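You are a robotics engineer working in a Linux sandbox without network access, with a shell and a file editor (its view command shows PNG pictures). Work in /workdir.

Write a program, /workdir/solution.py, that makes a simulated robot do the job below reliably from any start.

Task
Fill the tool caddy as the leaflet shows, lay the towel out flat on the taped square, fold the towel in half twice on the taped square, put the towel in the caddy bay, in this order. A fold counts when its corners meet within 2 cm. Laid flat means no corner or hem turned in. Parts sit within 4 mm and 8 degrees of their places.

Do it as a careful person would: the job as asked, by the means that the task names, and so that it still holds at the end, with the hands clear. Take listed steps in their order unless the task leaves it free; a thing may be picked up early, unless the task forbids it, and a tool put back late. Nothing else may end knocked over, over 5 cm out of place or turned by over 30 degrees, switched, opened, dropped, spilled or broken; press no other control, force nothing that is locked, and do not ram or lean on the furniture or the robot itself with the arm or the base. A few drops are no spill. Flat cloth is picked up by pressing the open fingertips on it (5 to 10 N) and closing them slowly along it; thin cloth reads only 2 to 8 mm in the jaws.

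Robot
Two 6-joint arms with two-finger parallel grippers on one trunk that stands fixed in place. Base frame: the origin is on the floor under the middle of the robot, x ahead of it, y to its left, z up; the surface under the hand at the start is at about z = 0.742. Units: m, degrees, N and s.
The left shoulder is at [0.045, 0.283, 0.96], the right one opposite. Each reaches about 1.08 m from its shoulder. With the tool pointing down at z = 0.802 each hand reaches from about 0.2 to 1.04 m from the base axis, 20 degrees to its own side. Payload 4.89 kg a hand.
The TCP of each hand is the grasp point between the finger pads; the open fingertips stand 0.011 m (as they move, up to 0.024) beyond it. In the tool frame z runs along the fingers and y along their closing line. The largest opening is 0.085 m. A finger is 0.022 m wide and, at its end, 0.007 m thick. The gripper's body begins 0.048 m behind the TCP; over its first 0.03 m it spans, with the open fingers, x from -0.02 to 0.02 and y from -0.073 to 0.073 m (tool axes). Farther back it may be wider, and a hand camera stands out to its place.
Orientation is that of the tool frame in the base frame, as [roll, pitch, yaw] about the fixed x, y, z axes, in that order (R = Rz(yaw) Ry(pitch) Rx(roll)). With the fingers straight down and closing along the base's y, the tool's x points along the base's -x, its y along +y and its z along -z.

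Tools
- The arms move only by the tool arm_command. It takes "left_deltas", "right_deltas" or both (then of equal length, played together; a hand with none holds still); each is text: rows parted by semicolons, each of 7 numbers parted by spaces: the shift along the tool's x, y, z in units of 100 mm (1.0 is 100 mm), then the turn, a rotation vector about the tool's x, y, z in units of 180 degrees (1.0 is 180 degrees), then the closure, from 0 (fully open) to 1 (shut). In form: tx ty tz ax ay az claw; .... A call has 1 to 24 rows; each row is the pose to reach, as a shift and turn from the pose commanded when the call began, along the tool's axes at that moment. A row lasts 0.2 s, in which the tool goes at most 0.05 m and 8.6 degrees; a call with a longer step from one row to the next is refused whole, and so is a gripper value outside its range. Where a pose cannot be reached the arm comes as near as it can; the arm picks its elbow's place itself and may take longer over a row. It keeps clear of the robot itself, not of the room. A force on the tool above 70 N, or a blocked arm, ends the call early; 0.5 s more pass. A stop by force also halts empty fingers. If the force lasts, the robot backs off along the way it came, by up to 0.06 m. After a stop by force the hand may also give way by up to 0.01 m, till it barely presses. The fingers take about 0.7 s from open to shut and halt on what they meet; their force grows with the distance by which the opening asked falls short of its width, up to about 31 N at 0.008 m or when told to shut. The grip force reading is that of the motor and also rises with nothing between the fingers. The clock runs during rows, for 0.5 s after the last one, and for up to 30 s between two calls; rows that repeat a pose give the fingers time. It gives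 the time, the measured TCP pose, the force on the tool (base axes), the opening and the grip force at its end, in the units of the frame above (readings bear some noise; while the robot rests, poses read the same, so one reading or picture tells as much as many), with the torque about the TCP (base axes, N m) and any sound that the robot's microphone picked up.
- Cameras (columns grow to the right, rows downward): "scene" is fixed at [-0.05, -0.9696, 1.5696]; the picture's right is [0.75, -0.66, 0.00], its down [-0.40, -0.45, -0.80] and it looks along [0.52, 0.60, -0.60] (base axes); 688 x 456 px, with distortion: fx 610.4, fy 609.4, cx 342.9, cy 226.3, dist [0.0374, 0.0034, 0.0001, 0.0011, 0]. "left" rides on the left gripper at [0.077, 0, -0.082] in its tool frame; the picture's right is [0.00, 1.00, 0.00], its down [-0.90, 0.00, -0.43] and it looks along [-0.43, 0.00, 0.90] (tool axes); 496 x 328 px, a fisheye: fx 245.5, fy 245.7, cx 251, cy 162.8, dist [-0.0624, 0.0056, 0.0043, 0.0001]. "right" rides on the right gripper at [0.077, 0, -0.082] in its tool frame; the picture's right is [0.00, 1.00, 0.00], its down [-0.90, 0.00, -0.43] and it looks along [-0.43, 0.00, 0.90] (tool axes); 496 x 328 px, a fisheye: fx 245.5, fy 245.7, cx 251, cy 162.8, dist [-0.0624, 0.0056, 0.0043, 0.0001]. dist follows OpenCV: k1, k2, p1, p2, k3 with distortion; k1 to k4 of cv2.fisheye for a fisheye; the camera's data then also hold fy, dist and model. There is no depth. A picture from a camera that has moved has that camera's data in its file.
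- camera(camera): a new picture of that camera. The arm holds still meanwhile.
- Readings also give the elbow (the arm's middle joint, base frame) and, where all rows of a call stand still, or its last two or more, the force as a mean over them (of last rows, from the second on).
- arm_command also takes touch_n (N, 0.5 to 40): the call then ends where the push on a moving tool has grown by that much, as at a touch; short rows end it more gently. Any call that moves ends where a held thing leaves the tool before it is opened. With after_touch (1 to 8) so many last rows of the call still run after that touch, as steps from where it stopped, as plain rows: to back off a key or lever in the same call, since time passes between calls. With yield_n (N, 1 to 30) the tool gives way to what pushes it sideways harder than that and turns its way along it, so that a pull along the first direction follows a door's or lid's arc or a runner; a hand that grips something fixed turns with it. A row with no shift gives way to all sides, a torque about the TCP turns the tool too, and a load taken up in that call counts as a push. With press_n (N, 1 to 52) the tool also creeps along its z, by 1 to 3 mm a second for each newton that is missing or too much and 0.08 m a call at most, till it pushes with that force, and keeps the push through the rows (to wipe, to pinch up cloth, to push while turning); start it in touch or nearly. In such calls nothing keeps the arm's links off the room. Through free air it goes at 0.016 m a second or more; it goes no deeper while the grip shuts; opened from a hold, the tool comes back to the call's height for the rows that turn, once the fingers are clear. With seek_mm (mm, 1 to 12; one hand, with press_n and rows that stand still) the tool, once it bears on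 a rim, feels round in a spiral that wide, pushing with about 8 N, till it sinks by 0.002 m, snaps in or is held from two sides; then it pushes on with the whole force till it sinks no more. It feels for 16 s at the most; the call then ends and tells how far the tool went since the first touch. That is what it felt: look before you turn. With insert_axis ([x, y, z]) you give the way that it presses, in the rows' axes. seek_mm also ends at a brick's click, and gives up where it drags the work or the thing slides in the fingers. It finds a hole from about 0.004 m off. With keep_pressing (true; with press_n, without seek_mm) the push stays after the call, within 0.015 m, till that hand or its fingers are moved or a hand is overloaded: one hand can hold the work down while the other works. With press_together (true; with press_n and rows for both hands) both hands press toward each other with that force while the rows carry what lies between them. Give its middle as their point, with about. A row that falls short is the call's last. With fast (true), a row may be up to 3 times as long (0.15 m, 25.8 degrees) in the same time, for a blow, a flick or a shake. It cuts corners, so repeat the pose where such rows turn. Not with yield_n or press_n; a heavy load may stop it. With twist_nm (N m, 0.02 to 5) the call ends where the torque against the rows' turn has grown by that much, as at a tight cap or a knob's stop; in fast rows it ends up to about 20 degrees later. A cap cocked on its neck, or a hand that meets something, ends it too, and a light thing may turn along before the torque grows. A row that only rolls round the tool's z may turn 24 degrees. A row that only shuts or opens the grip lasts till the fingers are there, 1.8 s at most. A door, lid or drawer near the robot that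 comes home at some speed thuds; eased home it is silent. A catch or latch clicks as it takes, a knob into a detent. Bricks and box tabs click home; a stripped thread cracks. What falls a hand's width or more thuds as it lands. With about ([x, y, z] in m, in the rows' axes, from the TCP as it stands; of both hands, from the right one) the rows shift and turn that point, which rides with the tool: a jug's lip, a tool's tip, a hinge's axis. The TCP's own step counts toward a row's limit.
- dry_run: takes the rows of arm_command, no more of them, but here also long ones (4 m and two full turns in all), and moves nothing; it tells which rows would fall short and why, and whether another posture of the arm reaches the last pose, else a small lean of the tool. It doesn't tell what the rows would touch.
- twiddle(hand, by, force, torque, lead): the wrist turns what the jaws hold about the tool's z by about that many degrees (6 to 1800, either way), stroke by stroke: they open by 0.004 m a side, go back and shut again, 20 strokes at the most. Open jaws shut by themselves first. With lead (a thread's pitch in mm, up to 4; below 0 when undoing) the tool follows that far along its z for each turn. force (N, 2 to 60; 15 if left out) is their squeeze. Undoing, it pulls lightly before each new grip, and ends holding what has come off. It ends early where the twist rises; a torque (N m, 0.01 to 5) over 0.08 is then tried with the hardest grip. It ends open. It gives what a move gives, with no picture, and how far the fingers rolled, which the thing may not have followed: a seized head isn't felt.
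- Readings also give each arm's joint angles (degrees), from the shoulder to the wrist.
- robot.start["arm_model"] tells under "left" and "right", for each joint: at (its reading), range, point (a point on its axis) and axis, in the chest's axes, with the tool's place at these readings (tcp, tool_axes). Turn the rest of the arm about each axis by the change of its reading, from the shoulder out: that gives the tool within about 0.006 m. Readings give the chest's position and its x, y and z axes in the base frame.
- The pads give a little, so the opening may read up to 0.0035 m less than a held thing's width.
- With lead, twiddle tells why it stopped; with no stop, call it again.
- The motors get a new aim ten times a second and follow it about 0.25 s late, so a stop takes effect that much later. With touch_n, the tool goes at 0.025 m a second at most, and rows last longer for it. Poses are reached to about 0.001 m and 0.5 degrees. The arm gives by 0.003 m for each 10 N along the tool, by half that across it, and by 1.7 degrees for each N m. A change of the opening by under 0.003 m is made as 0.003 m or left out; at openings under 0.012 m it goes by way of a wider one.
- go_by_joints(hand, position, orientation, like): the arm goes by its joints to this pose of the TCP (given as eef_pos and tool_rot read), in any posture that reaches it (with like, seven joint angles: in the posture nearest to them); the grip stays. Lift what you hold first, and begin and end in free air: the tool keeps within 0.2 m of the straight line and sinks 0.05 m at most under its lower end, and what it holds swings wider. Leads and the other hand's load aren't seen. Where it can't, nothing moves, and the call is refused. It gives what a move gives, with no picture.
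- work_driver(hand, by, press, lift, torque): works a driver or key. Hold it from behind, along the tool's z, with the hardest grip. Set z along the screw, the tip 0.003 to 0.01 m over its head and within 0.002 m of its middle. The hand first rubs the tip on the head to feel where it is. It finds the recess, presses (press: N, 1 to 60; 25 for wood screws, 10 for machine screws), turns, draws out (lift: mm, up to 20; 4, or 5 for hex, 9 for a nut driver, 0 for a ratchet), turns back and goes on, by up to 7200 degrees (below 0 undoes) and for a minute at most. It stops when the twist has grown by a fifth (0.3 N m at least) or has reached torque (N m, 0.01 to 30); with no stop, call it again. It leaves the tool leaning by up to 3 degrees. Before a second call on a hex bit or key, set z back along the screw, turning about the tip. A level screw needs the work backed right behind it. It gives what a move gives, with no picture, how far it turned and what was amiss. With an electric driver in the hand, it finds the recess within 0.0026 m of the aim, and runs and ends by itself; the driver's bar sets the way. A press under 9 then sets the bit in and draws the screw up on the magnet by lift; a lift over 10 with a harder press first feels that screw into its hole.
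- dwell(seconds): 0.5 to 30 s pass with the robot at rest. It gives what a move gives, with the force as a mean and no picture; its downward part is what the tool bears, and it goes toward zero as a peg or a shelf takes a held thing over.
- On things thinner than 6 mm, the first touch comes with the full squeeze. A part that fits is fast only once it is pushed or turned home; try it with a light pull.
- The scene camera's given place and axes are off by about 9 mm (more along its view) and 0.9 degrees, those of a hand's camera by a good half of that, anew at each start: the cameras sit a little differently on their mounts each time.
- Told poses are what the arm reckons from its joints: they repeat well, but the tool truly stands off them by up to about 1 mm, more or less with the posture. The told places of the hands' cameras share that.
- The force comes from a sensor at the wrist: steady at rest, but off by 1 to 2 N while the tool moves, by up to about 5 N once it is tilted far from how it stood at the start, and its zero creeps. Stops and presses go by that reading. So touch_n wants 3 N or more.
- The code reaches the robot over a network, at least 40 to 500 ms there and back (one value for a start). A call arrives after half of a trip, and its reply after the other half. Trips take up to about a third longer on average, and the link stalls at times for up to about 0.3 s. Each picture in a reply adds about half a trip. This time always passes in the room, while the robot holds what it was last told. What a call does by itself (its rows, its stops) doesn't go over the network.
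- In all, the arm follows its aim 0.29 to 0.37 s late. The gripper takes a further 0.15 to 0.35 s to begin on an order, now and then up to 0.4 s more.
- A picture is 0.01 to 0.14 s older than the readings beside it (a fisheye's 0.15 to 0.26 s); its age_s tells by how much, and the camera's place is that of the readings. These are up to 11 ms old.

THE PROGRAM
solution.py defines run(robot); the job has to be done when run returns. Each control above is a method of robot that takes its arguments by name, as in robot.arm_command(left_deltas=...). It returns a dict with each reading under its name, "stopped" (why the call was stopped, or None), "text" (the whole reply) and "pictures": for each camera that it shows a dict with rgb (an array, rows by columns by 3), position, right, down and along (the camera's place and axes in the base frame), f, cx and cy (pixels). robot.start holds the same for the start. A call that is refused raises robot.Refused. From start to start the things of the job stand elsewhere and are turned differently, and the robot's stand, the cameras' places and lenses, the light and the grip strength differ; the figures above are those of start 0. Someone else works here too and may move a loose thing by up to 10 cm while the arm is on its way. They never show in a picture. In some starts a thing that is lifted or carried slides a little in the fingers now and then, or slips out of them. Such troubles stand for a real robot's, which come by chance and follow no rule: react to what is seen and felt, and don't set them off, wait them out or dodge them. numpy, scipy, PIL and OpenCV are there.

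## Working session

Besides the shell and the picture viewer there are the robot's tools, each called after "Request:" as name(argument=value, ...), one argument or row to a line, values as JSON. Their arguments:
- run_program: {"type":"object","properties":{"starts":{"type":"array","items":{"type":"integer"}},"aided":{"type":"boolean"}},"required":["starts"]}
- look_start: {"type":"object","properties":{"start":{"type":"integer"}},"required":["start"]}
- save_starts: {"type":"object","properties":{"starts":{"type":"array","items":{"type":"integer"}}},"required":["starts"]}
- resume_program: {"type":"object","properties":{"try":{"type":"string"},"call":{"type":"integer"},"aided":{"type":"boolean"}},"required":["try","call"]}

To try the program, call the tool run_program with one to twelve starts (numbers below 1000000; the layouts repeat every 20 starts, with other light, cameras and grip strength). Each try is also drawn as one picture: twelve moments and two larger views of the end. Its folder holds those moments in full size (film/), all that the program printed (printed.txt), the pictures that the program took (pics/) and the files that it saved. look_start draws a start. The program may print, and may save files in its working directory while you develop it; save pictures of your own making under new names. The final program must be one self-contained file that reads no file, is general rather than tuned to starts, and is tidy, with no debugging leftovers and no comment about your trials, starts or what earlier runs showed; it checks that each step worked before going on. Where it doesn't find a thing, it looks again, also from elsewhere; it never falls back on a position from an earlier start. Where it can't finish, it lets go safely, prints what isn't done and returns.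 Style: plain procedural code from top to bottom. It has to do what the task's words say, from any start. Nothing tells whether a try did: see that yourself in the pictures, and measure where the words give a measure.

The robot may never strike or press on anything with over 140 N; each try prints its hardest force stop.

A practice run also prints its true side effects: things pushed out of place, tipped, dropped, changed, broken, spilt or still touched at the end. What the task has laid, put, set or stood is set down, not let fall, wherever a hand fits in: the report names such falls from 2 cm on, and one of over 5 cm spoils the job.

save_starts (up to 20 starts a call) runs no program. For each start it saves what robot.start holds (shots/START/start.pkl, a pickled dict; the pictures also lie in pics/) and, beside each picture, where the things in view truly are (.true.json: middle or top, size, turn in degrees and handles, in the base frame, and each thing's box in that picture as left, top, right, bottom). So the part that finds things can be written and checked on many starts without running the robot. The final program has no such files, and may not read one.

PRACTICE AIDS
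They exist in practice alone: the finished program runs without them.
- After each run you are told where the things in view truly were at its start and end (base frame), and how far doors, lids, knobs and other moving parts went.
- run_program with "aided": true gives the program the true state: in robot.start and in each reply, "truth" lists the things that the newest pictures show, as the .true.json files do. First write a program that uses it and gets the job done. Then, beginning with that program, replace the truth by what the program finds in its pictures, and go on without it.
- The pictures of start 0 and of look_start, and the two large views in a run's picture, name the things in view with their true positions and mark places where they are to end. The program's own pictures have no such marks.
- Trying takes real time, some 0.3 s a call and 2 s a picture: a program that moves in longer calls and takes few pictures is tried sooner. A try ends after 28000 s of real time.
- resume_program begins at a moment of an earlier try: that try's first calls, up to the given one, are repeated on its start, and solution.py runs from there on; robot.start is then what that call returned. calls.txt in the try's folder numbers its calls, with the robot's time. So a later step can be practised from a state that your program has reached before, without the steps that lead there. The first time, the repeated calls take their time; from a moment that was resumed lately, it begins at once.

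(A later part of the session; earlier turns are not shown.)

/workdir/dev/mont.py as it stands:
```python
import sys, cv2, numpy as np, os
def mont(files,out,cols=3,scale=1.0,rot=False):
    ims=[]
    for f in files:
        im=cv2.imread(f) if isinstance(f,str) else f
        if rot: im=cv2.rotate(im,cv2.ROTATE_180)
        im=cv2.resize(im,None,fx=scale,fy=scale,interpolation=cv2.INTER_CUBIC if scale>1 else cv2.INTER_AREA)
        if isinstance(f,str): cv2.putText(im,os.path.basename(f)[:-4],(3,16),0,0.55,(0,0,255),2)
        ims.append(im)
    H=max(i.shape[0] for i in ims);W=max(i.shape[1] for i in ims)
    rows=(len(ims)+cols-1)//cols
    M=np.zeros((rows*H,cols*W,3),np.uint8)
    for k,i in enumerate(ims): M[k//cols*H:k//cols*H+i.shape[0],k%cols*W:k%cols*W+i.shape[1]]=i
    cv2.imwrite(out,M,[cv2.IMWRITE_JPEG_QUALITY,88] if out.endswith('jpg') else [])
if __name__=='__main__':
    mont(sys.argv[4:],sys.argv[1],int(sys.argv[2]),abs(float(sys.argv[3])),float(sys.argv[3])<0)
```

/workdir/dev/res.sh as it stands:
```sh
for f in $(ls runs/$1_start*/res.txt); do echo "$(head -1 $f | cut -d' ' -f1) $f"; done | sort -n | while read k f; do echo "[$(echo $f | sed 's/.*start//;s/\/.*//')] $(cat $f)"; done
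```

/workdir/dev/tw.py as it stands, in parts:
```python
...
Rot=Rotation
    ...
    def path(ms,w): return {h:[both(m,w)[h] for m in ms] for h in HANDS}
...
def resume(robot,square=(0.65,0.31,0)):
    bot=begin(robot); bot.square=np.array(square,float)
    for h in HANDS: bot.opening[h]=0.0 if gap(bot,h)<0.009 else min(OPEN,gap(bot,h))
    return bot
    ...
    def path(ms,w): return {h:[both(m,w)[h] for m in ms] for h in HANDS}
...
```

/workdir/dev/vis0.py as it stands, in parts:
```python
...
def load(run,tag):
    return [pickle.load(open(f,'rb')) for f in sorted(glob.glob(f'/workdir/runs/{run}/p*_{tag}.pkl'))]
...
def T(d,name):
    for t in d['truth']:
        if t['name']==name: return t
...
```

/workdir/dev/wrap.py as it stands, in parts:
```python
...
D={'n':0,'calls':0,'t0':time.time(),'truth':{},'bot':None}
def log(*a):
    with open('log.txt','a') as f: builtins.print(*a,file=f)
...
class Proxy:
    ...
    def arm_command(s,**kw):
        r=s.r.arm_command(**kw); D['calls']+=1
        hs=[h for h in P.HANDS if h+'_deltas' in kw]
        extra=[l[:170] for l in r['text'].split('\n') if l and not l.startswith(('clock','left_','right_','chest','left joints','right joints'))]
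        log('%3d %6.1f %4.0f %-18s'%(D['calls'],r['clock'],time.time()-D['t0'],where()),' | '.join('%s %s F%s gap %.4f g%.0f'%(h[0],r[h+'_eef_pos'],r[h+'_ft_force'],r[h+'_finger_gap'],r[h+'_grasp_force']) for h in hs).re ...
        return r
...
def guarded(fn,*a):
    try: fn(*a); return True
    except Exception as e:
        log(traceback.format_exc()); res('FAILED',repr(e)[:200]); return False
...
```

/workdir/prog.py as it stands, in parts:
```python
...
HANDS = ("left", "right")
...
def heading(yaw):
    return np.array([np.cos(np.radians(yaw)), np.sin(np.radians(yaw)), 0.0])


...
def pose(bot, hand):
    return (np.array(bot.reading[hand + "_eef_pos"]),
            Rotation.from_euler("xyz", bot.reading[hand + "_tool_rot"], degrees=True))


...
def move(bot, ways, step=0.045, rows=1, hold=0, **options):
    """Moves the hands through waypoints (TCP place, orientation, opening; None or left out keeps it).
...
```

```bash
cd /workdir; python3 dev/show2.py 0.22 4 300 '024_start69:flat' '024_start69:fold1' '024_start69:fold2' '024_start69:bay' '024_start70:flat' '024_start70:fold1' '024_start70:fold2' '024_start71:fold1' '024_start89:fold1' '024_start89:fold2' '024_start61:fold1' '024_start91:fold1'; cat runs/024_start69/log.txt | cut -c1-260 | tail -50
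```

```text
 30   61.2  203 pinch              l [0.5607,0.2977,0.765] F[-0.5,0.5,1.4] gap 0.0499 g0 | r [0.562,0.0819,0.7651] F[0.2,0.5,-0.1] gap 0.0495 g0  
 31   62.6  210 pinch              l [0.5608,0.2977,0.7647] F[-1.1,0.8,7.7] gap 0.0504 g1 | r [0.5625,0.0821,0.7642] F[-1.2,-0.9,8.9] gap 0.0504 g2 {'press_n': 7} 
 32   73.0  288 pinch              l [0.5606,0.2974,0.768] F[-0.4,0.2,7.1] gap 0.0020 g26 | r [0.5622,0.0823,0.7673] F[-0.8,2.7,6.2] gap 0.0048 g3 {'press_n': 7} 
 33   74.3  297 pinch              l [0.5607,0.2973,0.7681] F[0.1,-0.5,2.5] gap 0.0020 g26 | r [0.5622,0.0824,0.7673] F[-0.9,2.7,7.2] gap 0.0048 g2 {'press_n': 7} 
 34   75.5  306 pinch              l [0.5607,0.2973,0.7681] F[0.0,0.2,2.7] gap 0.0020 g26 | r [0.5622,0.0824,0.7673] F[-1.0,2.5,7.1] gap 0.0048 g2 {'press_n': 7} 
 35   76.8  315 pinch              l [0.5608,0.2973,0.768] F[0.0,0.0,4.9] gap 0.0020 g26 | r [0.5622,0.0824,0.7673] F[-0.8,2.2,7.3] gap 0.0048 g3 {'press_n': 7} 
 36   81.7  341 hangfold           l [0.4086,0.29,0.9651] F[-0.1,0.8,0.2] gap 0.0020 g26 | r [0.4087,0.0753,0.9619] F[0.8,0.8,-0.1] gap 0.0020 g27  
 37   pic 8 left hang1
##   hang [0.002, 0.0048] True [0.8, 0.8] 2-1:[21,7,5]3-0:[5,3,8]
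 38   87.1  369 hangfold           l [0.6503,0.3017,0.7789] F[-0.7,0.4,0.3] gap 0.0020 g26 | r [0.6502,0.0872,0.7774] F[0.6,0.3,1.2] gap 0.0020 g28  
 39   90.0  378 hangfold           l [0.6858,0.3031,0.7786] F[-0.4,0.2,0.6] gap 0.0504 g0 | r [0.6854,0.0883,0.7769] F[-0.9,0.6,0.4] gap 0.0495 g0  
 40   91.2  380 up                 l [0.6854,0.303,0.8384] F[-0.3,0.3,0.1] gap 0.0504 g0 | r [0.6852,0.0881,0.8364] F[-0.4,1.1,-0.4] gap 0.0495 g0  
 41   92.5  381 view               l [0.685,0.3026,0.8993] F[0.0,0.5,-0.2] gap 0.0504 g0  
 42   97.2  386 park_right         r [0.4,-0.3686,1.0212] F[-0.5,1.0,-0.1] gap 0.0827 g0  
 43  100.5  388 view               l [0.625,0.2105,0.9654] F[0.2,0.7,0.3] gap 0.0851 g0  
 44   pic 9 left fold1
##  f1 2-1:[16,5,2] 3-0:[9,3,-4] top 16
 45  102.9  391 pinch              l [0.5829,0.1963,0.8131] F[0.3,0.3,0.5] gap 0.0605 g0  
 46  104.6  394 pinch              l [0.5825,0.1969,0.7643] F[0.1,0.3,0.5] gap 0.0605 g0  
 47  106.0  398 pinch              l [0.5828,0.1968,0.763] F[-1.8,0.9,7.7] gap 0.0607 g1 {'press_n': 7} 
 48  116.4  446 pinch              l [0.5833,0.1969,0.7687] F[-1.2,0.2,6.2] gap 0.0048 g3 {'press_n': 7} 
 49  117.7  452 pinch              l [0.5833,0.1969,0.7687] F[-0.9,0.4,6.1] gap 0.0048 g4 {'press_n': 7} 
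 50  118.9  457 pinch              l [0.5833,0.1969,0.7687] F[-1.2,0.7,6.2] gap 0.0048 g4 {'press_n': 7} 
 51  120.2  462 pinch              l [0.583,0.1971,0.7687] F[0.6,-0.4,5.8] gap 0.0048 g4 {'press_n': 7} 
 52  124.6  483 hangfold           l [0.582,0.33,0.9333] F[-0.1,-0.3,-0.3] gap 0.0044 g2  
 53   pic 10 left hang2
##   hang [0.0048] True [-0.3] 0-1:[-25,-46,-3] 2-1:[6,-24,-3] 3-1:[-12,-43,-1] top 194 SPREAD 52
 54  128.5  504 hangfold           l [0.5826,0.1563,0.7785] F[0.1,0.2,2.4] gap 0.0048 g3  
 55  131.4  515 hangfold           l [0.5823,0.122,0.7777] F[0.0,0.8,0.0] gap 0.0495 g0  
 56  132.7  521 up                 l [0.5826,0.122,0.8381] F[0.1,0.5,0.3] gap 0.0495 g0  
 57  133.9  522 view               l [0.5823,0.1218,0.9002] F[-0.3,0.3,0.1] gap 0.0495 g0  
 58  135.7  524 view               l [0.6414,0.1761,0.9055] F[-0.4,0.0,0.5] gap 0.0851 g0  
 59   pic 11 left fold2
##  f2 0-1:[6,-4,-5] 2-1:[9,2,-2] 3-1:[15,0,-4] top 31 SPREAD 15
 60  138.0  527 pinch              l [0.577,0.1207,0.8193] F[-0.1,0.5,0.6] gap 0.0493 g0  
 61  139.6  529 pinch              l [0.577,0.1207,0.7707] F[-0.3,0.6,1.1] gap 0.0493 g0  
 62  141.1  535 pinch              l [0.5777,0.1206,0.7685] F[-1.2,-0.4,6.3] gap 0.0499 g1 {'press_n': 7} 
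 63  144.0  547 pinch              l [0.5781,0.1462,0.7688] F[0.6,-1.4,6.0] gap 0.0068 g3 {'press_n': 7} 
 64  145.4  553 pinch              l [0.5779,0.1466,0.7687] F[0.4,-1.1,6.1] gap 0.0068 g4 {'press_n': 7} 
 65  146.7  557 pinch              l [0.5783,0.1465,0.7686] F[-1.3,-0.9,8.3] gap 0.0068 g4 {'press_n': 7} 
 66  148.0  563 pinch              l [0.5779,0.1466,0.7684] F[0.0,-1.2,6.3] gap 0.0068 g4 {'press_n': 7} 
 67  151.0  579 job                l [0.4828,-0.0165,0.8247] F[0.0,0.4,0.1] gap 0.0020 g28  
 68   pic 12 left lift
##   lift 0.0068 0.002 0-1:[4,-2,-4] 2-1:[8,2,0] 3-1:[14,-1,-3] top 69 SPREAD 14
 69  154.9  594 job                l [0.4814,-0.2459,0.7857] F[-0.4,0.4,0.3] gap 0.0020 g28  
 70  157.8  603 job                l [0.4814,-0.2659,0.7857] F[-0.2,0.5,0.2] gap 0.0299 g0  
 71  159.0  606 up                 l [0.4808,-0.2655,0.8454] F[0.4,0.1,0.1] gap 0.0299 g0  
 72  160.9  608 job                l [0.5421,-0.1865,0.9508] F[0.1,0.0,-0.3] gap 0.0851 g0  
 73   pic 13 left bay
##  bay 0-1:[7,6,-5] 2-1:[12,13,1] 3-1:[18,11,-4] top 31 SPREAD 21
```

View /workdir/v/a.png

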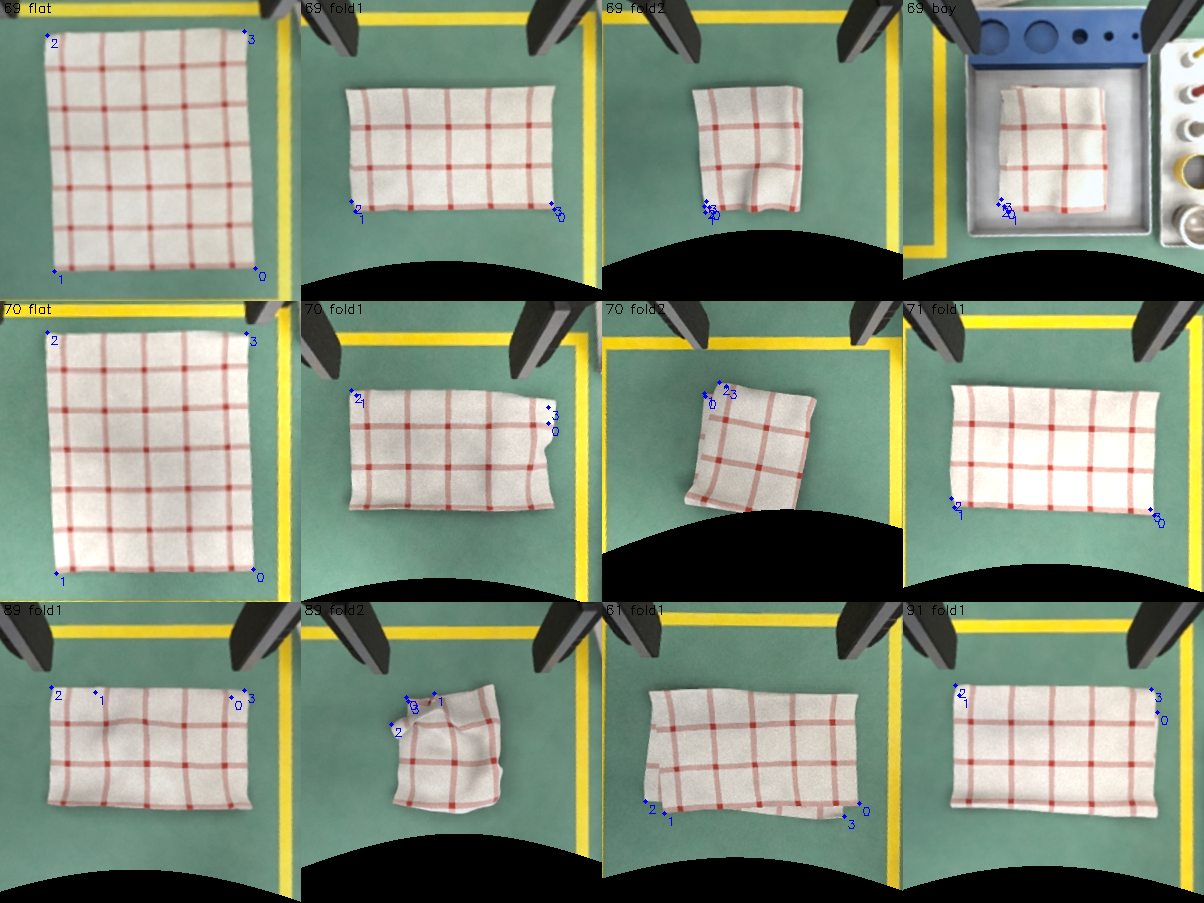

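```bash
cd /workdir; python3 dev/show2.py 0.17 4 300 '017_*:heap'; python3 - <<'E'
import sys; sys.path.insert(0,'dev')
from off import *
d=load('024_start69','fold2')[0]; print(T(d,'towel'))
import json
for s in range(20):
    f=glob.glob('shots/%d/pics/*scene*.true.json'%s)
    if not f: continue
    J=json.load(open(f[0])); J=J if isinstance(J,list) else J.get('things',J)
    t={x['name']:x for x in J}; w=t['towel']; sq=[v for k,v in t.items() if 'square' in k][0]
    c=np.array(w['centre']); print(s,np.round(sq.get('centre',sq.get('top'))[:2],3),np.round(c[:2],3),np.round((np.array(w['own_corners'])-[c[0],c[1],0.742])*1000).astype(int).tolist(),w['lies_open'])
E
```

```text
{'name': 'towel', 'centre': [0.573, 0.199, 0.747], 'corners': [[0.482, 0.266, 0.748], [0.485, 0.129, 0.743], [0.662, 0.125, 0.744], [0.657, 0.281, 0.758]], 'top_z': 0.773, 'own_corners': [[0.488, 0.262, 0.743], [0.482, 0.266, 0.748], [0.491, 0.268, 0.746], [0.497, 0.266, 0.744]], 'lies_open': 0.27}
0 [0.65 0.16] [0.616 0.095] [[-26, -75, 1], [-67, 16, 1], [-13, 131, 1], [109, -21, 1]] 0.3
1 [0.65 0.31] [0.535 0.241] [[-44, -88, 1], [-25, 51, 9], [-34, 164, 1], [143, -35, 1]] 0.36
2 [0.5  0.26] [0.399 0.183] [[-68, -71, 1], [-69, 15, 20], [23, 158, 1], [90, -72, 22]] 0.33
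3 [0.55 0.26] [0.438 0.155] [[-42, -54, 1], [-65, 41, 15], [0, 151, 1], [99, -79, 1]] 0.32
4 [0.55 0.16] [0.442 0.036] [[-45, -66, 1], [-21, 63, 11], [-6, 154, 1], [111, -58, 1]] 0.32
5 [0.65 0.21] [0.582 0.112] [[-13, -86, 1], [-76, 28, 27], [-59, 153, 1], [94, -19, 1]] 0.33
6 [0.65 0.26] [0.572 0.261] [[-47, -66, 1], [-61, 39, 1], [18, 141, 1], [86, -50, 1]] 0.32
7 [0.65 0.11] [0.59  0.035] [[-44, -65, 1], [-65, 38, 14], [-4, 158, 2], [92, -61, 1]] 0.32
8 [0.6  0.21] [0.495 0.176] [[-31, -62, 1], [-32, 57, 15], [-19, 150, 1], [111, -54, 2]] 0.31
9 [0.55 0.21] [0.508 0.109] [[-51, -91, 1], [-84, 23, 4], [2, 167, 1], [107, -70, 1]] 0.35
10 [0.7  0.11] [0.677 0.07 ] [[-57, -48, 1], [-77, 36, 12], [37, 159, 1], [99, -87, 1]] 0.36
11 [0.6  0.26] [0.481 0.194] [[-59, -72, 1], [-73, 26, 1], [-15, 156, 1], [154, -20, 2]] 0.37
12 [0.5  0.26] [0.404 0.161] [[-58, -44, 1], [-54, 47, 8], [50, 145, 2], [100, -87, 1]] 0.33
13 [0.55 0.11] [0.453 0.022] [[-60, -53, 1], [-41, 71, 25], [23, 155, 1], [104, -89, 1]] 0.34
14 [0.65 0.21] [0.594 0.152] [[-51, -57, 1], [-80, 26, 2], [6, 155, 1], [99, -81, 1]] 0.32
15 [0.55 0.31] [0.524 0.289] [[-52, -70, 1], [-9, 68, 2], [17, 153, 1], [82, -75, 1]] 0.3
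16 [0.6  0.16] [0.538 0.106] [[-35, -49, 1], [-64, 38, 21], [-10, 148, 1], [111, -54, 1]] 0.31
17 [0.7  0.26] [0.584 0.196] [[-54, -59, 1], [-46, 50, 20], [17, 162, 1], [76, -69, 1]] 0.32
18 [0.65 0.31] [0.532 0.275] [[-59, -61, 1], [-57, 59, 14], [4, 155, 1], [98, -80, 1]] 0.33
19 [0.65 0.26] [0.624 0.205] [[-64, -56, 1], [-70, 44, 18], [36, 161, 1], [93, -86, 1]] 0.35
```

View /workdir/v/a.png

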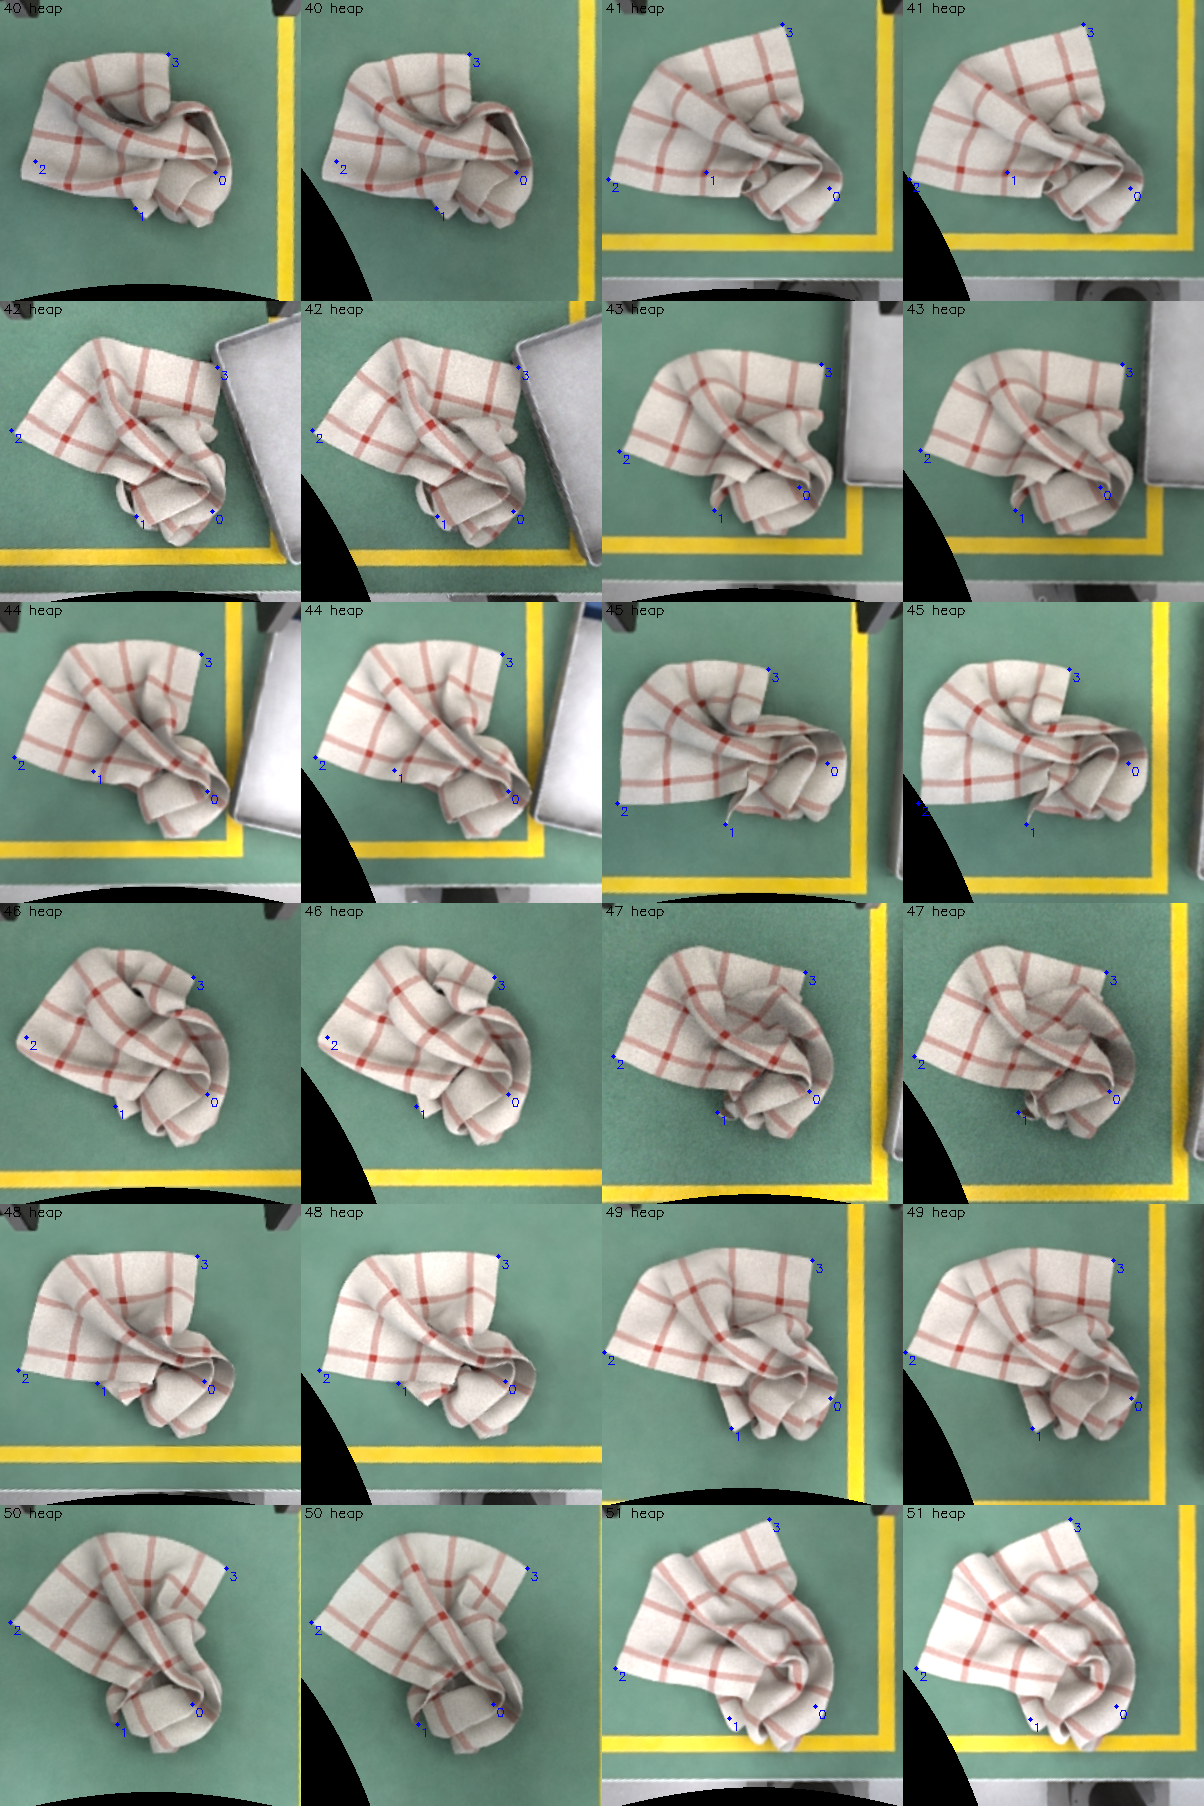

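```bash
cd /workdir; bash dev/res.sh 017 | grep -E '^\[|lay|drag|missed|FAIL' | cut -c1-200; cat runs/017_start40/solution.py | head -40; python3 dev/show2.py 0.22 6 200 '017_*:flat:0' '024_*:flat'
```

```text
[49] 0 (0.025, 0.018, 3, 0.004, 35, 'out', 0, 0.085, 0.02, 3, 0.006, 35, 'out', 0, 'far', 0.05, 0)
drag {'left': 0.0022} 01:122 12:242 23:276 03:209 z[1,1,1,1] open 0.43 top 50
lay ((0.0029, 0.0029), np.float64(0.27)) 01:292 12:351 23:291 03:351 z[1,1,1,1] open 0.98 top 8
[43] 1 (0.025, 0.018, 3, 0.004, 35, 'axis', 0, 0.085, 0.02, 3, 0.006, 35, 'axis', 0, 'far', 0.03, 6)
drag {'left': 0.0021} 01:102 12:210 23:278 03:167 z[1,6,1,1] open 0.41 top 47
lay ((0.0021, 0.0023), np.float64(0.257)) 01:287 12:352 23:287 03:348 z[1,1,1,1] open 0.97 top 11
[45] 2 (0.025, 0.018, 3, 0.004, 35, 'out', 5, 0.085, 0.024, 3, 0.006, 35, 'out', 5, 'open', 0.025, 6)
drag {'left': 0.0021} 01:151 12:234 23:284 03:206 z[1,22,1,1] open 0.49 top 55
lay ((0.0021, 0.0023), np.float64(0.258)) 01:293 12:350 23:286 03:352 z[1,1,1,1] open 0.98 top 8
[48] 3 (0.025, 0.022, 3, 0.004, 35, 'out', 0, 0.06, 0.02, 3, 0.006, 35, 'out', 0, 'near', 0.025, 6)
drag {'left': 0.0024} 01:118 12:166 23:275 03:184 z[1,1,1,2] open 0.41 top 50
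lay ((0.0024, 0.0024), np.float64(0.256)) 01:291 12:349 23:289 03:355 z[2,1,1,1] open 1.00 top 9
FAILED Unfinished('an arm was stopped on its way')
[50] 4 (0.015, 0.018, 3, 0.004, 35, 'out', 0, 0.06, 0.024, 3, 0.006, 35, 'out', 5, 'far', 0.05, 0)
drag {'left': 0.001} 01:81 12:244 23:287 03:220 z[3,20,1,2] open 0.50 top 46
lay ((0.0024, 0.0028), np.float64(0.252)) 01:288 12:350 23:284 03:352 z[1,3,1,1] open 0.99 top 7
   missed ['left'] 0.018
FAILED Unfinished('an arm was stopped on its way')
[44] 5 (0.015, 0.018, 5, 0.004, 20, 'out', 5, 0.085, 0.02, 6, 0.006, 20, 'out', 5, 'far', 0.04, 4)
drag {'left': 0.0028} 01:139 12:124 23:233 03:226 z[1,4,1,1] open 0.44 top 54
lay ((0.0, 0.0024), np.float64(0.189)) 01:181 12:33 23:121 03:269 z[1,1,13,6] open 0.34 top 40
[42] 6 (0.04, 0.018, 3, 0.004, 35, 'out', 0, 0.085, 0.016, 6, 0.006, 35, 'out', 0, 'spine', 0.03, 6)
drag {'left': 0.0024} 01:111 12:235 23:268 03:193 z[1,10,1,2] open 0.42 top 51
lay ((0.002, 0.0024), np.float64(0.268)) 01:292 12:351 23:294 03:348 z[1,7,1,3] open 0.98 top 32
   missed ['left'] 0.03
   missed ['left'] 0.03
[46] 7 (0.04, 0.022, 3, 0.008, 0, 'out', 5, 0.085, 0.02, 3, 0.01, 0, 'out', 5, 'far', 0.05, 0)
drag {'left': 0.0025} 01:111 12:169 23:247 03:248 z[1,1,1,3] open 0.46 top 52
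lay ((0.0025, 0.0), np.float64(0.298)) 01:133 12:262 23:212 03:88 z[1,16,10,1] open 0.36 top 44
[41] 8 (0.025, 0.014, 5, 0.004, 35, 'out', 0, 0.07, 0.028, 3, 0.006, 35, 'out', 0, 'spine', 0.04, 4)
drag {'left': 0.0019} 01:160 12:195 23:284 03:252 z[1,5,1,1] open 0.49 top 55
lay ((0.0019, 0.0019), np.float64(0.255)) 01:291 12:348 23:281 03:351 z[2,1,1,1] open 0.98 top 10
   missed ['left'] 0.014
   missed ['left'] 0.014
   missed ['left'] 0.014
FAILED Unfinished('an arm was stopped on its way')
[47] 9 (0.025, 0.018, 3, 0.004, 35, 'axis', 5, 0.07, 0.02, 9, 0.006, 35, 'out', 0, 'near', 0.035, 6)
drag {'left': 0.0019} 01:107 12:225 23:273 03:164 z[1,1,2,1] open 0.41 top 56
lay ((0.0019, 0.0), np.float64(0.298)) 01:174 12:314 23:235 03:196 z[1,36,4,8] open 0.35 top 45
[51] 10 (0.025, 0.018, 3, 0.008, 35, 'out', 0, 0.045, 0.02, 3, 0.006, 35, 'out', 0, 'open', 0.035, 6)
drag {'left': 0.0015} 01:106 12:223 23:287 03:241 z[1,1,1,2] open 0.52 top 51
lay ((0.0021, 0.0025), np.float64(0.245)) 01:290 12:352 23:285 03:347 z[1,1,1,2] open 0.98 top 9
[40] 11 (0.025, 0.026, 3, 0.004, 35, 'out', 0, 0.085, 0.034, 0, 0.006, 35, 'out', 5, 'far', 0.03, 10)
drag {'left': 0.0041} 01:100 12:213 23:246 03:236 z[1,1,5,2] open 0.47 top 52
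lay ((0.0023, 0.002), np.float64(0.211)) 01:291 12:345 23:264 03:355 z[1,1,1,1] open 0.97 top 15
FAILED Unfinished('an arm was stopped on its way')
import sys; sys.path.insert(0,'/workdir/dev')
from tw import *
# fold1: inset bite roll h tilt mode pat | fold2: at bite roll h tilt mode pat | carry: mode bite roll
PAR=[(0.025,0.018,3,0.004,35,'out',0,  0.085,0.020,3,0.006,35,'out',0,'far',0.05,0),
     (0.025,0.018,3,0.004,35,'axis',0, 0.085,0.020,3,0.006,35,'axis',0,'far',0.03,6),
     (0.025,0.018,3,0.004,35,'out',5,  0.085,0.024,3,0.006,35,'out',5,'open',0.025,6),
     (0.025,0.022,3,0.004,35,'out',0,  0.060,0.020,3,0.006,35,'out',0,'near',0.025,6),
     (0.015,0.018,3,0.004,35,'out',0,  0.060,0.024,3,0.006,35,'out',5,'far',0.05,0),
     (0.015,0.018,5,0.004,20,'out',5,  0.085,0.020,6,0.006,20,'out',5,'far',0.04,4),
     (0.040,0.018,3,0.004,35,'out',0,  0.085,0.016,6,0.006,35,'out',0,'spine',0.03,6),
     (0.040,0.022,3,0.008,0,'out',5,   0.085,0.020,3,0.010,0,'out',5,'far',0.05,0),
     (0.025,0.014,5,0.004,35,'out',0,  0.070,0.028,3,0.006,35,'out',0,'spine',0.04,4),
     (0.025,0.018,3,0.004,35,'axis',5, 0.070,0.020,9,0.006,35,'out',0,'near',0.035,6),
     (0.025,0.018,3,0.008,35,'out',0,  0.045,0.020,3,0.006,35,'out',0,'open',0.035,6),
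     (0.025,0.026,3,0.004,35,'out',0,  0.085,0.034,0,0.006,35,'out',5,'far',0.03,10)]
def job(bot):
    k=ticket('f'); Q=PAR[k]; res(k,Q)
    inset,bite1,roll1,h1,tilt1,mode1,pat1,at2,bite2,roll2,h2,tilt2,mode2,pat2,cmode,bite3,roll3=Q
    hop(bot,'right',np.array([0.40,-0.40,1.05]),down(45))
    calibrate_left(bot); sq=level(bot.square,TABLE)
    lf=truth('grinding kit leaflet'); log('LEAF',sq,lf and (np.array(lf['centre'])-sq,lf['yaw']))
    c=np.array(truth('towel')['centre']); view(bot,'heap',c,0.33,0); view(bot,'heap',c,0.33,-60)
    C=corners(); c=np.array(truth('towel')['centre']); bay=truth('caddy bay')
    u=heading(bearing(c-C[2])+12); yaw=nearest(bearing(u)-90,0,180)
    g=pinch(bot,{'left':(C[2],u,yaw)},0.037,0.057); p=level(tipnow(bot,'left'),TABLE); end=p+heading(80)*min(0.09,sq[1]+0.17-p[1])
    move(bot,{'left':[tips('left',p+0.03*Z,down(yaw),0),tips('left',end+0.03*Z,down(yaw),0),tips('left',end+0.015*Z,down(yaw),0)]},step=0.02)
    release_stroke(bot,{'left':-u},{'left':yaw},0.006,0.037,5)
    view(bot,'dragged',c+0.05*Y,0.33,0); C=corners(); c=np.array(truth('towel')['centre']); res('drag',g,state())
    mid=sq+[-0.02,0.0,0]
    g=lay(bot,C[2],heading(bearing(C[3]-C[2])-40),C[3],heading(bearing(C[2]-C[3])+40),mid)
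    up(bot,HANDS); view(bot,'flat',mid,0.40,-90); res('lay',g,state())
    if truth('towel')['lies_open']<0.93: return
    C=corners(); ex=unit((C[2]-C[1]+C[3]-C[0])*[1,1,0]); ey=np.cross(Z,ex); a0=bearing(ex)
    G={'left':(C[1]+ex*0.351-ey*inset,-ex,a0-90),'right':(C[0]+ex*0.351+ey*inset,-ex,a0+90)}
    g=grab(bot,G,bite1,roll1)
    arc(bot,G,{'left':C[1]+ex*bite1-ey*inset,'right':C[0]+ex*bite1+ey*inset},0.125,tilt1,h1,{'left':-ey*0.002,'right':ey*0.002})
    D['tag']='held1'; look(bot,'left'); res(' held',g,rel(2,1),rel(3,0))
    release_slide(bot,G,tilt1,h1,bite1,mode=mode1,pat=pat1)
    up(bot,HANDS); view(bot,'fold1',mid-X*0.08,0.30); res(' f1',rel(2,1),rel(3,0),state()[-6:])
    C=corners(); A=C[0]; B=C[1]; u=unit((B-A)*[1,1,0]); ex=np.cross(u,Z); a0=bearing(ex)
```

View /workdir/v/a.png

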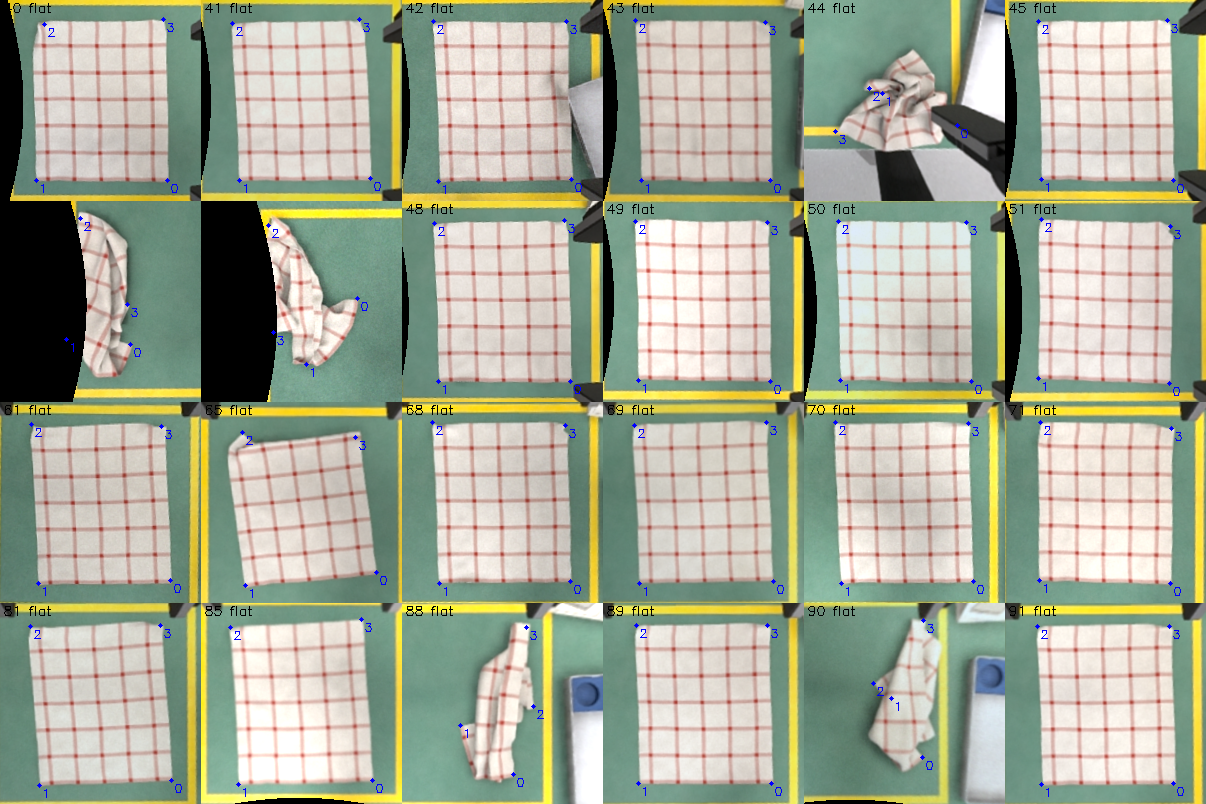

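```bash
cd /workdir; python3 - <<'E'
s=open('dev/wrap.py').read()
s=s.replace("""'%s %s F%s gap %.4f g%.0f'%(h[0],r[h+'_eef_pos'],r[h+'_ft_force'],r[h+'_finger_gap'],r[h+'_grasp_force'])""","""'%s %s F%s%s gap %.4f g%.0f'%(h[0],r[h+'_eef_pos'],r[h+'_ft_force'],' T%s R%s'%(r[h+'_torque'],r[h+'_tool_rot']) if 'press_n' in kw or D.get('torque') else '',r[h+'_finger_gap'],r[h+'_grasp_force'])""")
open('dev/wrap.py','w').write(s)
E
cat > solution.py <<'E'
import sys; sys.path.insert(0,'/workdir/dev')
from tw import *
def job(bot):
    D['torque']=1
    move(bot,{h:[(pose(bot,h)[0]+0.004*Z,)] for h in HANDS},hold=3)
    R0={h:pose(bot,h)[1] for h in HANDS}
    move(bot,{h:[()] for h in HANDS},rows=3)
    move(bot,{h:[()] for h in HANDS},rows=3,press_n=7)
    for a in (-3,-2,-1,-0.5,0,0.5,1,2,3):
        log('roll',a); move(bot,{h:[(None,R0[h]*Rot.from_euler('x',a,degrees=True))] for h in HANDS},rows=1,hold=2,press_n=7)
    log('yield'); move(bot,{h:[()] for h in HANDS},rows=10,press_n=7,yield_n=1)
def run(robot):
    guarded(job,resume(robot,(0.55,0.21,0)))
E
```

```text
(no output)
```

Request:
resume_program(
  try="024_start69",
  call=30,
  aided=true,
)

```text
start 69: the program ran to its end; ended at 82 s after 13 calls; force stops 0; side effects: gk towel is still touched; picture: runs/025_start69/film.png
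truly, at the start (base frame, m): tool caddy middle [0.519, -0.186, 0.756], turned -90.0 degrees; agate mortar middle [0.377, -0.375, 0.761], turned -90.0 degrees; brass sieve middle [0.45, -0.375, 0.76], turned -90.0 degrees; agate pestle middle [0.508, -0.375, 0.783], turned -90.0 degrees; powder brush middle [0.559, -0.375, 0.797], turned -90.0 degrees; micro spatula middle [0.61, -0.375, 0.802], turned -90.0 degrees; towel middle [0.508, 0.109, 0.759], its own corners [[0.457, 0.018, 0.743], [0.424, 0.132, 0.746], [0.51, 0.276, 0.743], [0.615, 0.039, 0.743]], 35% lying open; taped square top [0.55, 0.21, 0.742], turned -90.0 degrees; caddy bay top [0.482, -0.186, 0.746], turned -90.0 degrees; white drying tray middle [0.49, -0.375, 0.754], turned -90.0 degrees; grinding kit leaflet middle [0.831, -0.22, 0.875], turned -77.0 degrees
truly, at the end (base frame, m): tool caddy middle [0.519, -0.186, 0.756], turned -90.0 degrees; agate mortar middle [0.377, -0.375, 0.761], turned -90.0 degrees; brass sieve middle [0.45, -0.375, 0.76], turned -90.0 degrees; agate pestle middle [0.508, -0.375, 0.783], turned -90.0 degrees; powder brush middle [0.559, -0.375, 0.797], turned -90.0 degrees; micro spatula middle [0.61, -0.375, 0.802], turned -90.0 degrees; towel middle [0.562, 0.189, 0.743], its own corners [[0.388, 0.035, 0.745], [0.383, 0.329, 0.743], [0.731, 0.34, 0.743], [0.737, 0.049, 0.743]], 99% lying open; taped square top [0.55, 0.21, 0.742], turned -90.0 degrees; caddy bay top [0.482, -0.186, 0.746], turned -90.0 degrees; grinding kit leaflet middle [0.824, -0.227, 0.875], turned -75.0 degrees
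```

```bash
cd /workdir; cut -c1-300 runs/025_*/log.txt
```

```text
  1   62.8  127 job                l [0.5604,0.2977,0.7683] F[0.2,-0.3,0.1] T[0.04,0.03,0.01] R[-180.0,-0.1,92.4] gap 0.0495 g0 | r [0.5618,0.082,0.7695] F[0.1,0.2,-0.7] T[-0.02,0.03,0.0] R[179.8,0.2,-87.4] gap 0.0495 g0  
  2   64.2  129 job                l [0.5603,0.2977,0.7682] F[0.0,-0.1,0.2] T[0.02,0.01,0.0] R[-180.0,-0.1,92.4] gap 0.0495 g0 | r [0.5618,0.0819,0.7695] F[-0.3,0.2,-0.6] T[-0.02,-0.04,0.0] R[179.8,0.2,-87.4] gap 0.0495 g0  
  3   65.7  132 job                l [0.5605,0.2975,0.7644] F[-1.1,0.7,7.6] T[-0.05,0.01,-0.01] R[179.9,-0.2,92.4] gap 0.0499 g1 | r [0.5624,0.0823,0.764] F[-0.6,-0.8,9.4] T[-0.15,0.12,-0.01] R[179.9,0.2,-87.4] gap 0.0504 g2 {'press_n': 7} 
roll -3
  4   67.1  138 job                l [0.5606,0.2974,0.766] F[-1.7,0.1,8.0] T[-0.01,0.16,-0.02] R[177.2,-0.1,92.4] gap 0.0504 g2 | r [0.563,0.0821,0.7653] F[0.7,1.5,8.6] T[-0.23,-0.27,0.03] R[177.5,0.3,-87.4] gap 0.0504 g2 {'press_n': 7} 
roll -2
  5   68.5  144 job                l [0.5608,0.2975,0.7657] F[-1.3,0.4,5.1] T[-0.01,0.07,-0.01] R[178.1,0.0,92.4] gap 0.0499 g0 | r [0.5627,0.082,0.7656] F[0.0,1.4,6.6] T[-0.18,-0.23,0.04] R[177.4,0.3,-87.4] gap 0.0504 g2 {'press_n': 7} 
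roll -1
  6   70.0  150 job                l [0.5608,0.2977,0.7651] F[-0.8,0.0,5.3] T[-0.03,0.09,-0.01] R[178.7,-0.3,92.4] gap 0.0499 g1 | r [0.5629,0.0821,0.7646] F[0.1,-0.5,5.9] T[0.0,-0.14,-0.01] R[178.9,0.0,-87.4] gap 0.0504 g1 {'press_n': 7} 
roll -0.5
  7   71.5  155 job                l [0.5611,0.2977,0.7647] F[-0.8,0.3,6.3] T[-0.02,0.07,-0.01] R[179.5,-0.1,92.4] gap 0.0504 g1 | r [0.5632,0.0822,0.7643] F[-0.1,-0.9,6.1] T[-0.03,-0.19,0.0] R[179.3,-0.1,-87.4] gap 0.0504 g2 {'press_n': 7} 
roll 0
  8   72.9  160 job                l [0.5611,0.298,0.7646] F[-0.6,0.2,6.2] T[0.03,0.07,-0.01] R[179.8,0.2,92.4] gap 0.0499 g1 | r [0.5629,0.082,0.7642] F[-0.7,-0.4,6.2] T[-0.13,-0.06,-0.01] R[179.8,0.4,-87.4] gap 0.0504 g1 {'press_n': 7} 
roll 0.5
  9   74.4  164 job                l [0.5608,0.2979,0.7647] F[0.5,-0.8,5.5] T[-0.02,-0.14,-0.03] R[-179.8,-0.3,92.3] gap 0.0499 g1 | r [0.5626,0.082,0.7641] F[-0.5,-0.5,8.7] T[-0.16,0.09,0.01] R[179.9,0.3,-87.4] gap 0.0504 g0 {'press_n': 7} 
roll 1
 10   75.8  169 job                l [0.5613,0.2977,0.7651] F[-0.3,-0.5,8.0] T[0.04,-0.28,-0.02] R[-178.9,-0.1,92.8] gap 0.0504 g2 | r [0.5625,0.0821,0.7644] F[-0.7,0.6,6.3] T[-0.22,0.18,0.01] R[-179.3,0.2,-87.3] gap 0.0504 g2 {'press_n': 7} 
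roll 2
 11   77.3  175 job                l [0.5611,0.2978,0.7653] F[1.1,1.3,7.9] T[-0.02,-0.24,0.01] R[-178.3,-0.1,92.3] gap 0.0504 g1 | r [0.5624,0.0823,0.7648] F[-1.2,-0.3,7.3] T[-0.14,0.21,0.02] R[-178.4,0.1,-87.3] gap 0.0504 g2 {'press_n': 7} 
roll 3
 12   78.8  180 job                l [0.5617,0.2975,0.7658] F[0.4,1.2,7.9] T[-0.03,-0.24,0.02] R[-177.1,-0.1,92.3] gap 0.0504 g2 | r [0.562,0.0825,0.7654] F[-0.8,-0.4,8.0] T[-0.18,0.31,0.03] R[-177.3,0.4,-87.2] gap 0.0504 g2 {'press_n': 7} 
yield
 13   81.6  188 job                l [0.5616,0.2972,0.7654] F[0.6,0.1,7.1] T[-0.03,-0.18,-0.02] R[-178.1,-0.2,92.4] gap 0.0504 g1 | r [0.5615,0.0819,0.7646] F[-0.6,1.6,8.3] T[-0.11,0.26,-0.05] R[-178.5,0.4,-87.1] gap 0.0504 g2 {'press_n': 7, 'yield_n': 1} 
```

```bash
cd /workdir; python3 - <<'E'
import sys; sys.path.insert(0,'dev')
from off import *
import json
for s in range(20):
    t={}
    for f in glob.glob('shots/%d/pics/*.true.json'%s):
        J=json.load(open(f)); J=J if isinstance(J,list) else J.get('things',J)
        t.update({x['name']:x for x in J})
    sq=np.array(t['taped square']['top']); lf=t.get('grinding kit leaflet'); cd=t['tool caddy']
    if s==0: print(lf,cd)
    def box(o,sz): 
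        return np.array([np.array(o['centre'])+a*sz[0]/2*P.heading(o['yaw'])+b*sz[1]/2*P.heading(o['yaw']+90) for a in(-1,1) for b in(-1,1)])-sq
    L=box(lf,(0.42,0.193)); C=box(cd,(0.25,0.31)); L=L[np.argsort(-L[:,1])[:2]]; C=C[np.argsort(-C[:,1])[:2]]
    print(s,sq[:2],'leaf',np.round(L[:,:2]*1000).astype(int).tolist(),'caddy',np.round(C[:,:2]*1000).astype(int).tolist(),cd['yaw']+90,'bay',np.round((np.array(t['caddy bay']['top'])-sq)[:2]*1000),'reach %.3f'%np.hypot(sq[0]+0.16-0.06,sq[1]-0.145+0.42))
E
python3 -c "
import cv2,numpy as np
cv2.imwrite('v/a.png',cv2.resize(cv2.imread('runs/025_start69/film.png'),None,fx=0.8,fy=0.8))"; ls runs/025_start69/film
```

```text
{'name': 'grinding kit leaflet', 'centre': [0.891, -0.361, 0.875], 'size': [0.42, 0.193, 0.265], 'yaw': -95.0, 'tilt': 0, 'foot_top_z': [0.742, 1.007], 'box': [-8, 202, 137, 379]} {'name': 'tool caddy', 'centre': [0.571, -0.225, 0.756], 'size': [0.25, 0.31, 0.028], 'yaw': -93.0, 'tilt': 0, 'foot_top_z': [0.742, 0.77], 'box': [-9, 15, 102, 214]}
0 [0.65 0.16] leaf [[163, -303], [355, -320]] caddy [[-227, -252], [82, -268]] -3.0 bay [-116. -383.] reach 0.867
1 [0.65 0.31] leaf [[358, -286], [165, -292]] caddy [[-174, -254], [135, -270]] -3.0 bay [ -62. -385.] reach 0.951
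2 [0.5  0.26] leaf [[189, -239], [380, -265]] caddy [[15, -141], [-222, -222]] -71.0 bay [ -65. -294.] reach 0.804
3 [0.55 0.26] leaf [[201, -173], [393, -193]] caddy [[-148, -199], [102, -207]] 268.0 bay [ -26. -321.] reach 0.842
4 [0.55 0.16] leaf [[164, -180], [357, -184]] caddy [[-182, -209], [120, -279]] -13.0 bay [ -95. -358.] reach 0.782
5 [0.65 0.21] leaf [[311, -272], [124, -319]] caddy [[-202, -250], [107, -272]] -4.0 bay [ -93. -383.] reach 0.893
6 [0.65 0.26] leaf [[179, -299], [371, -309]] caddy [[-174, -249], [136, -259]] -2.0 bay [ -59. -377.] reach 0.921
00_0s.png
01_5s.png
02_13s.png
03_25s.png
04_33s.png
05_41s.png
06_47s.png
07_53s.png
08_60s.png
09_71s.png
10_77s.png
11_82s.pngTraceback (most recent call last):
  File "<stdin>", line 13, in <module>
  File "<stdin>", line 12, in box
TypeError: 'NoneType' object is not subscriptable
```

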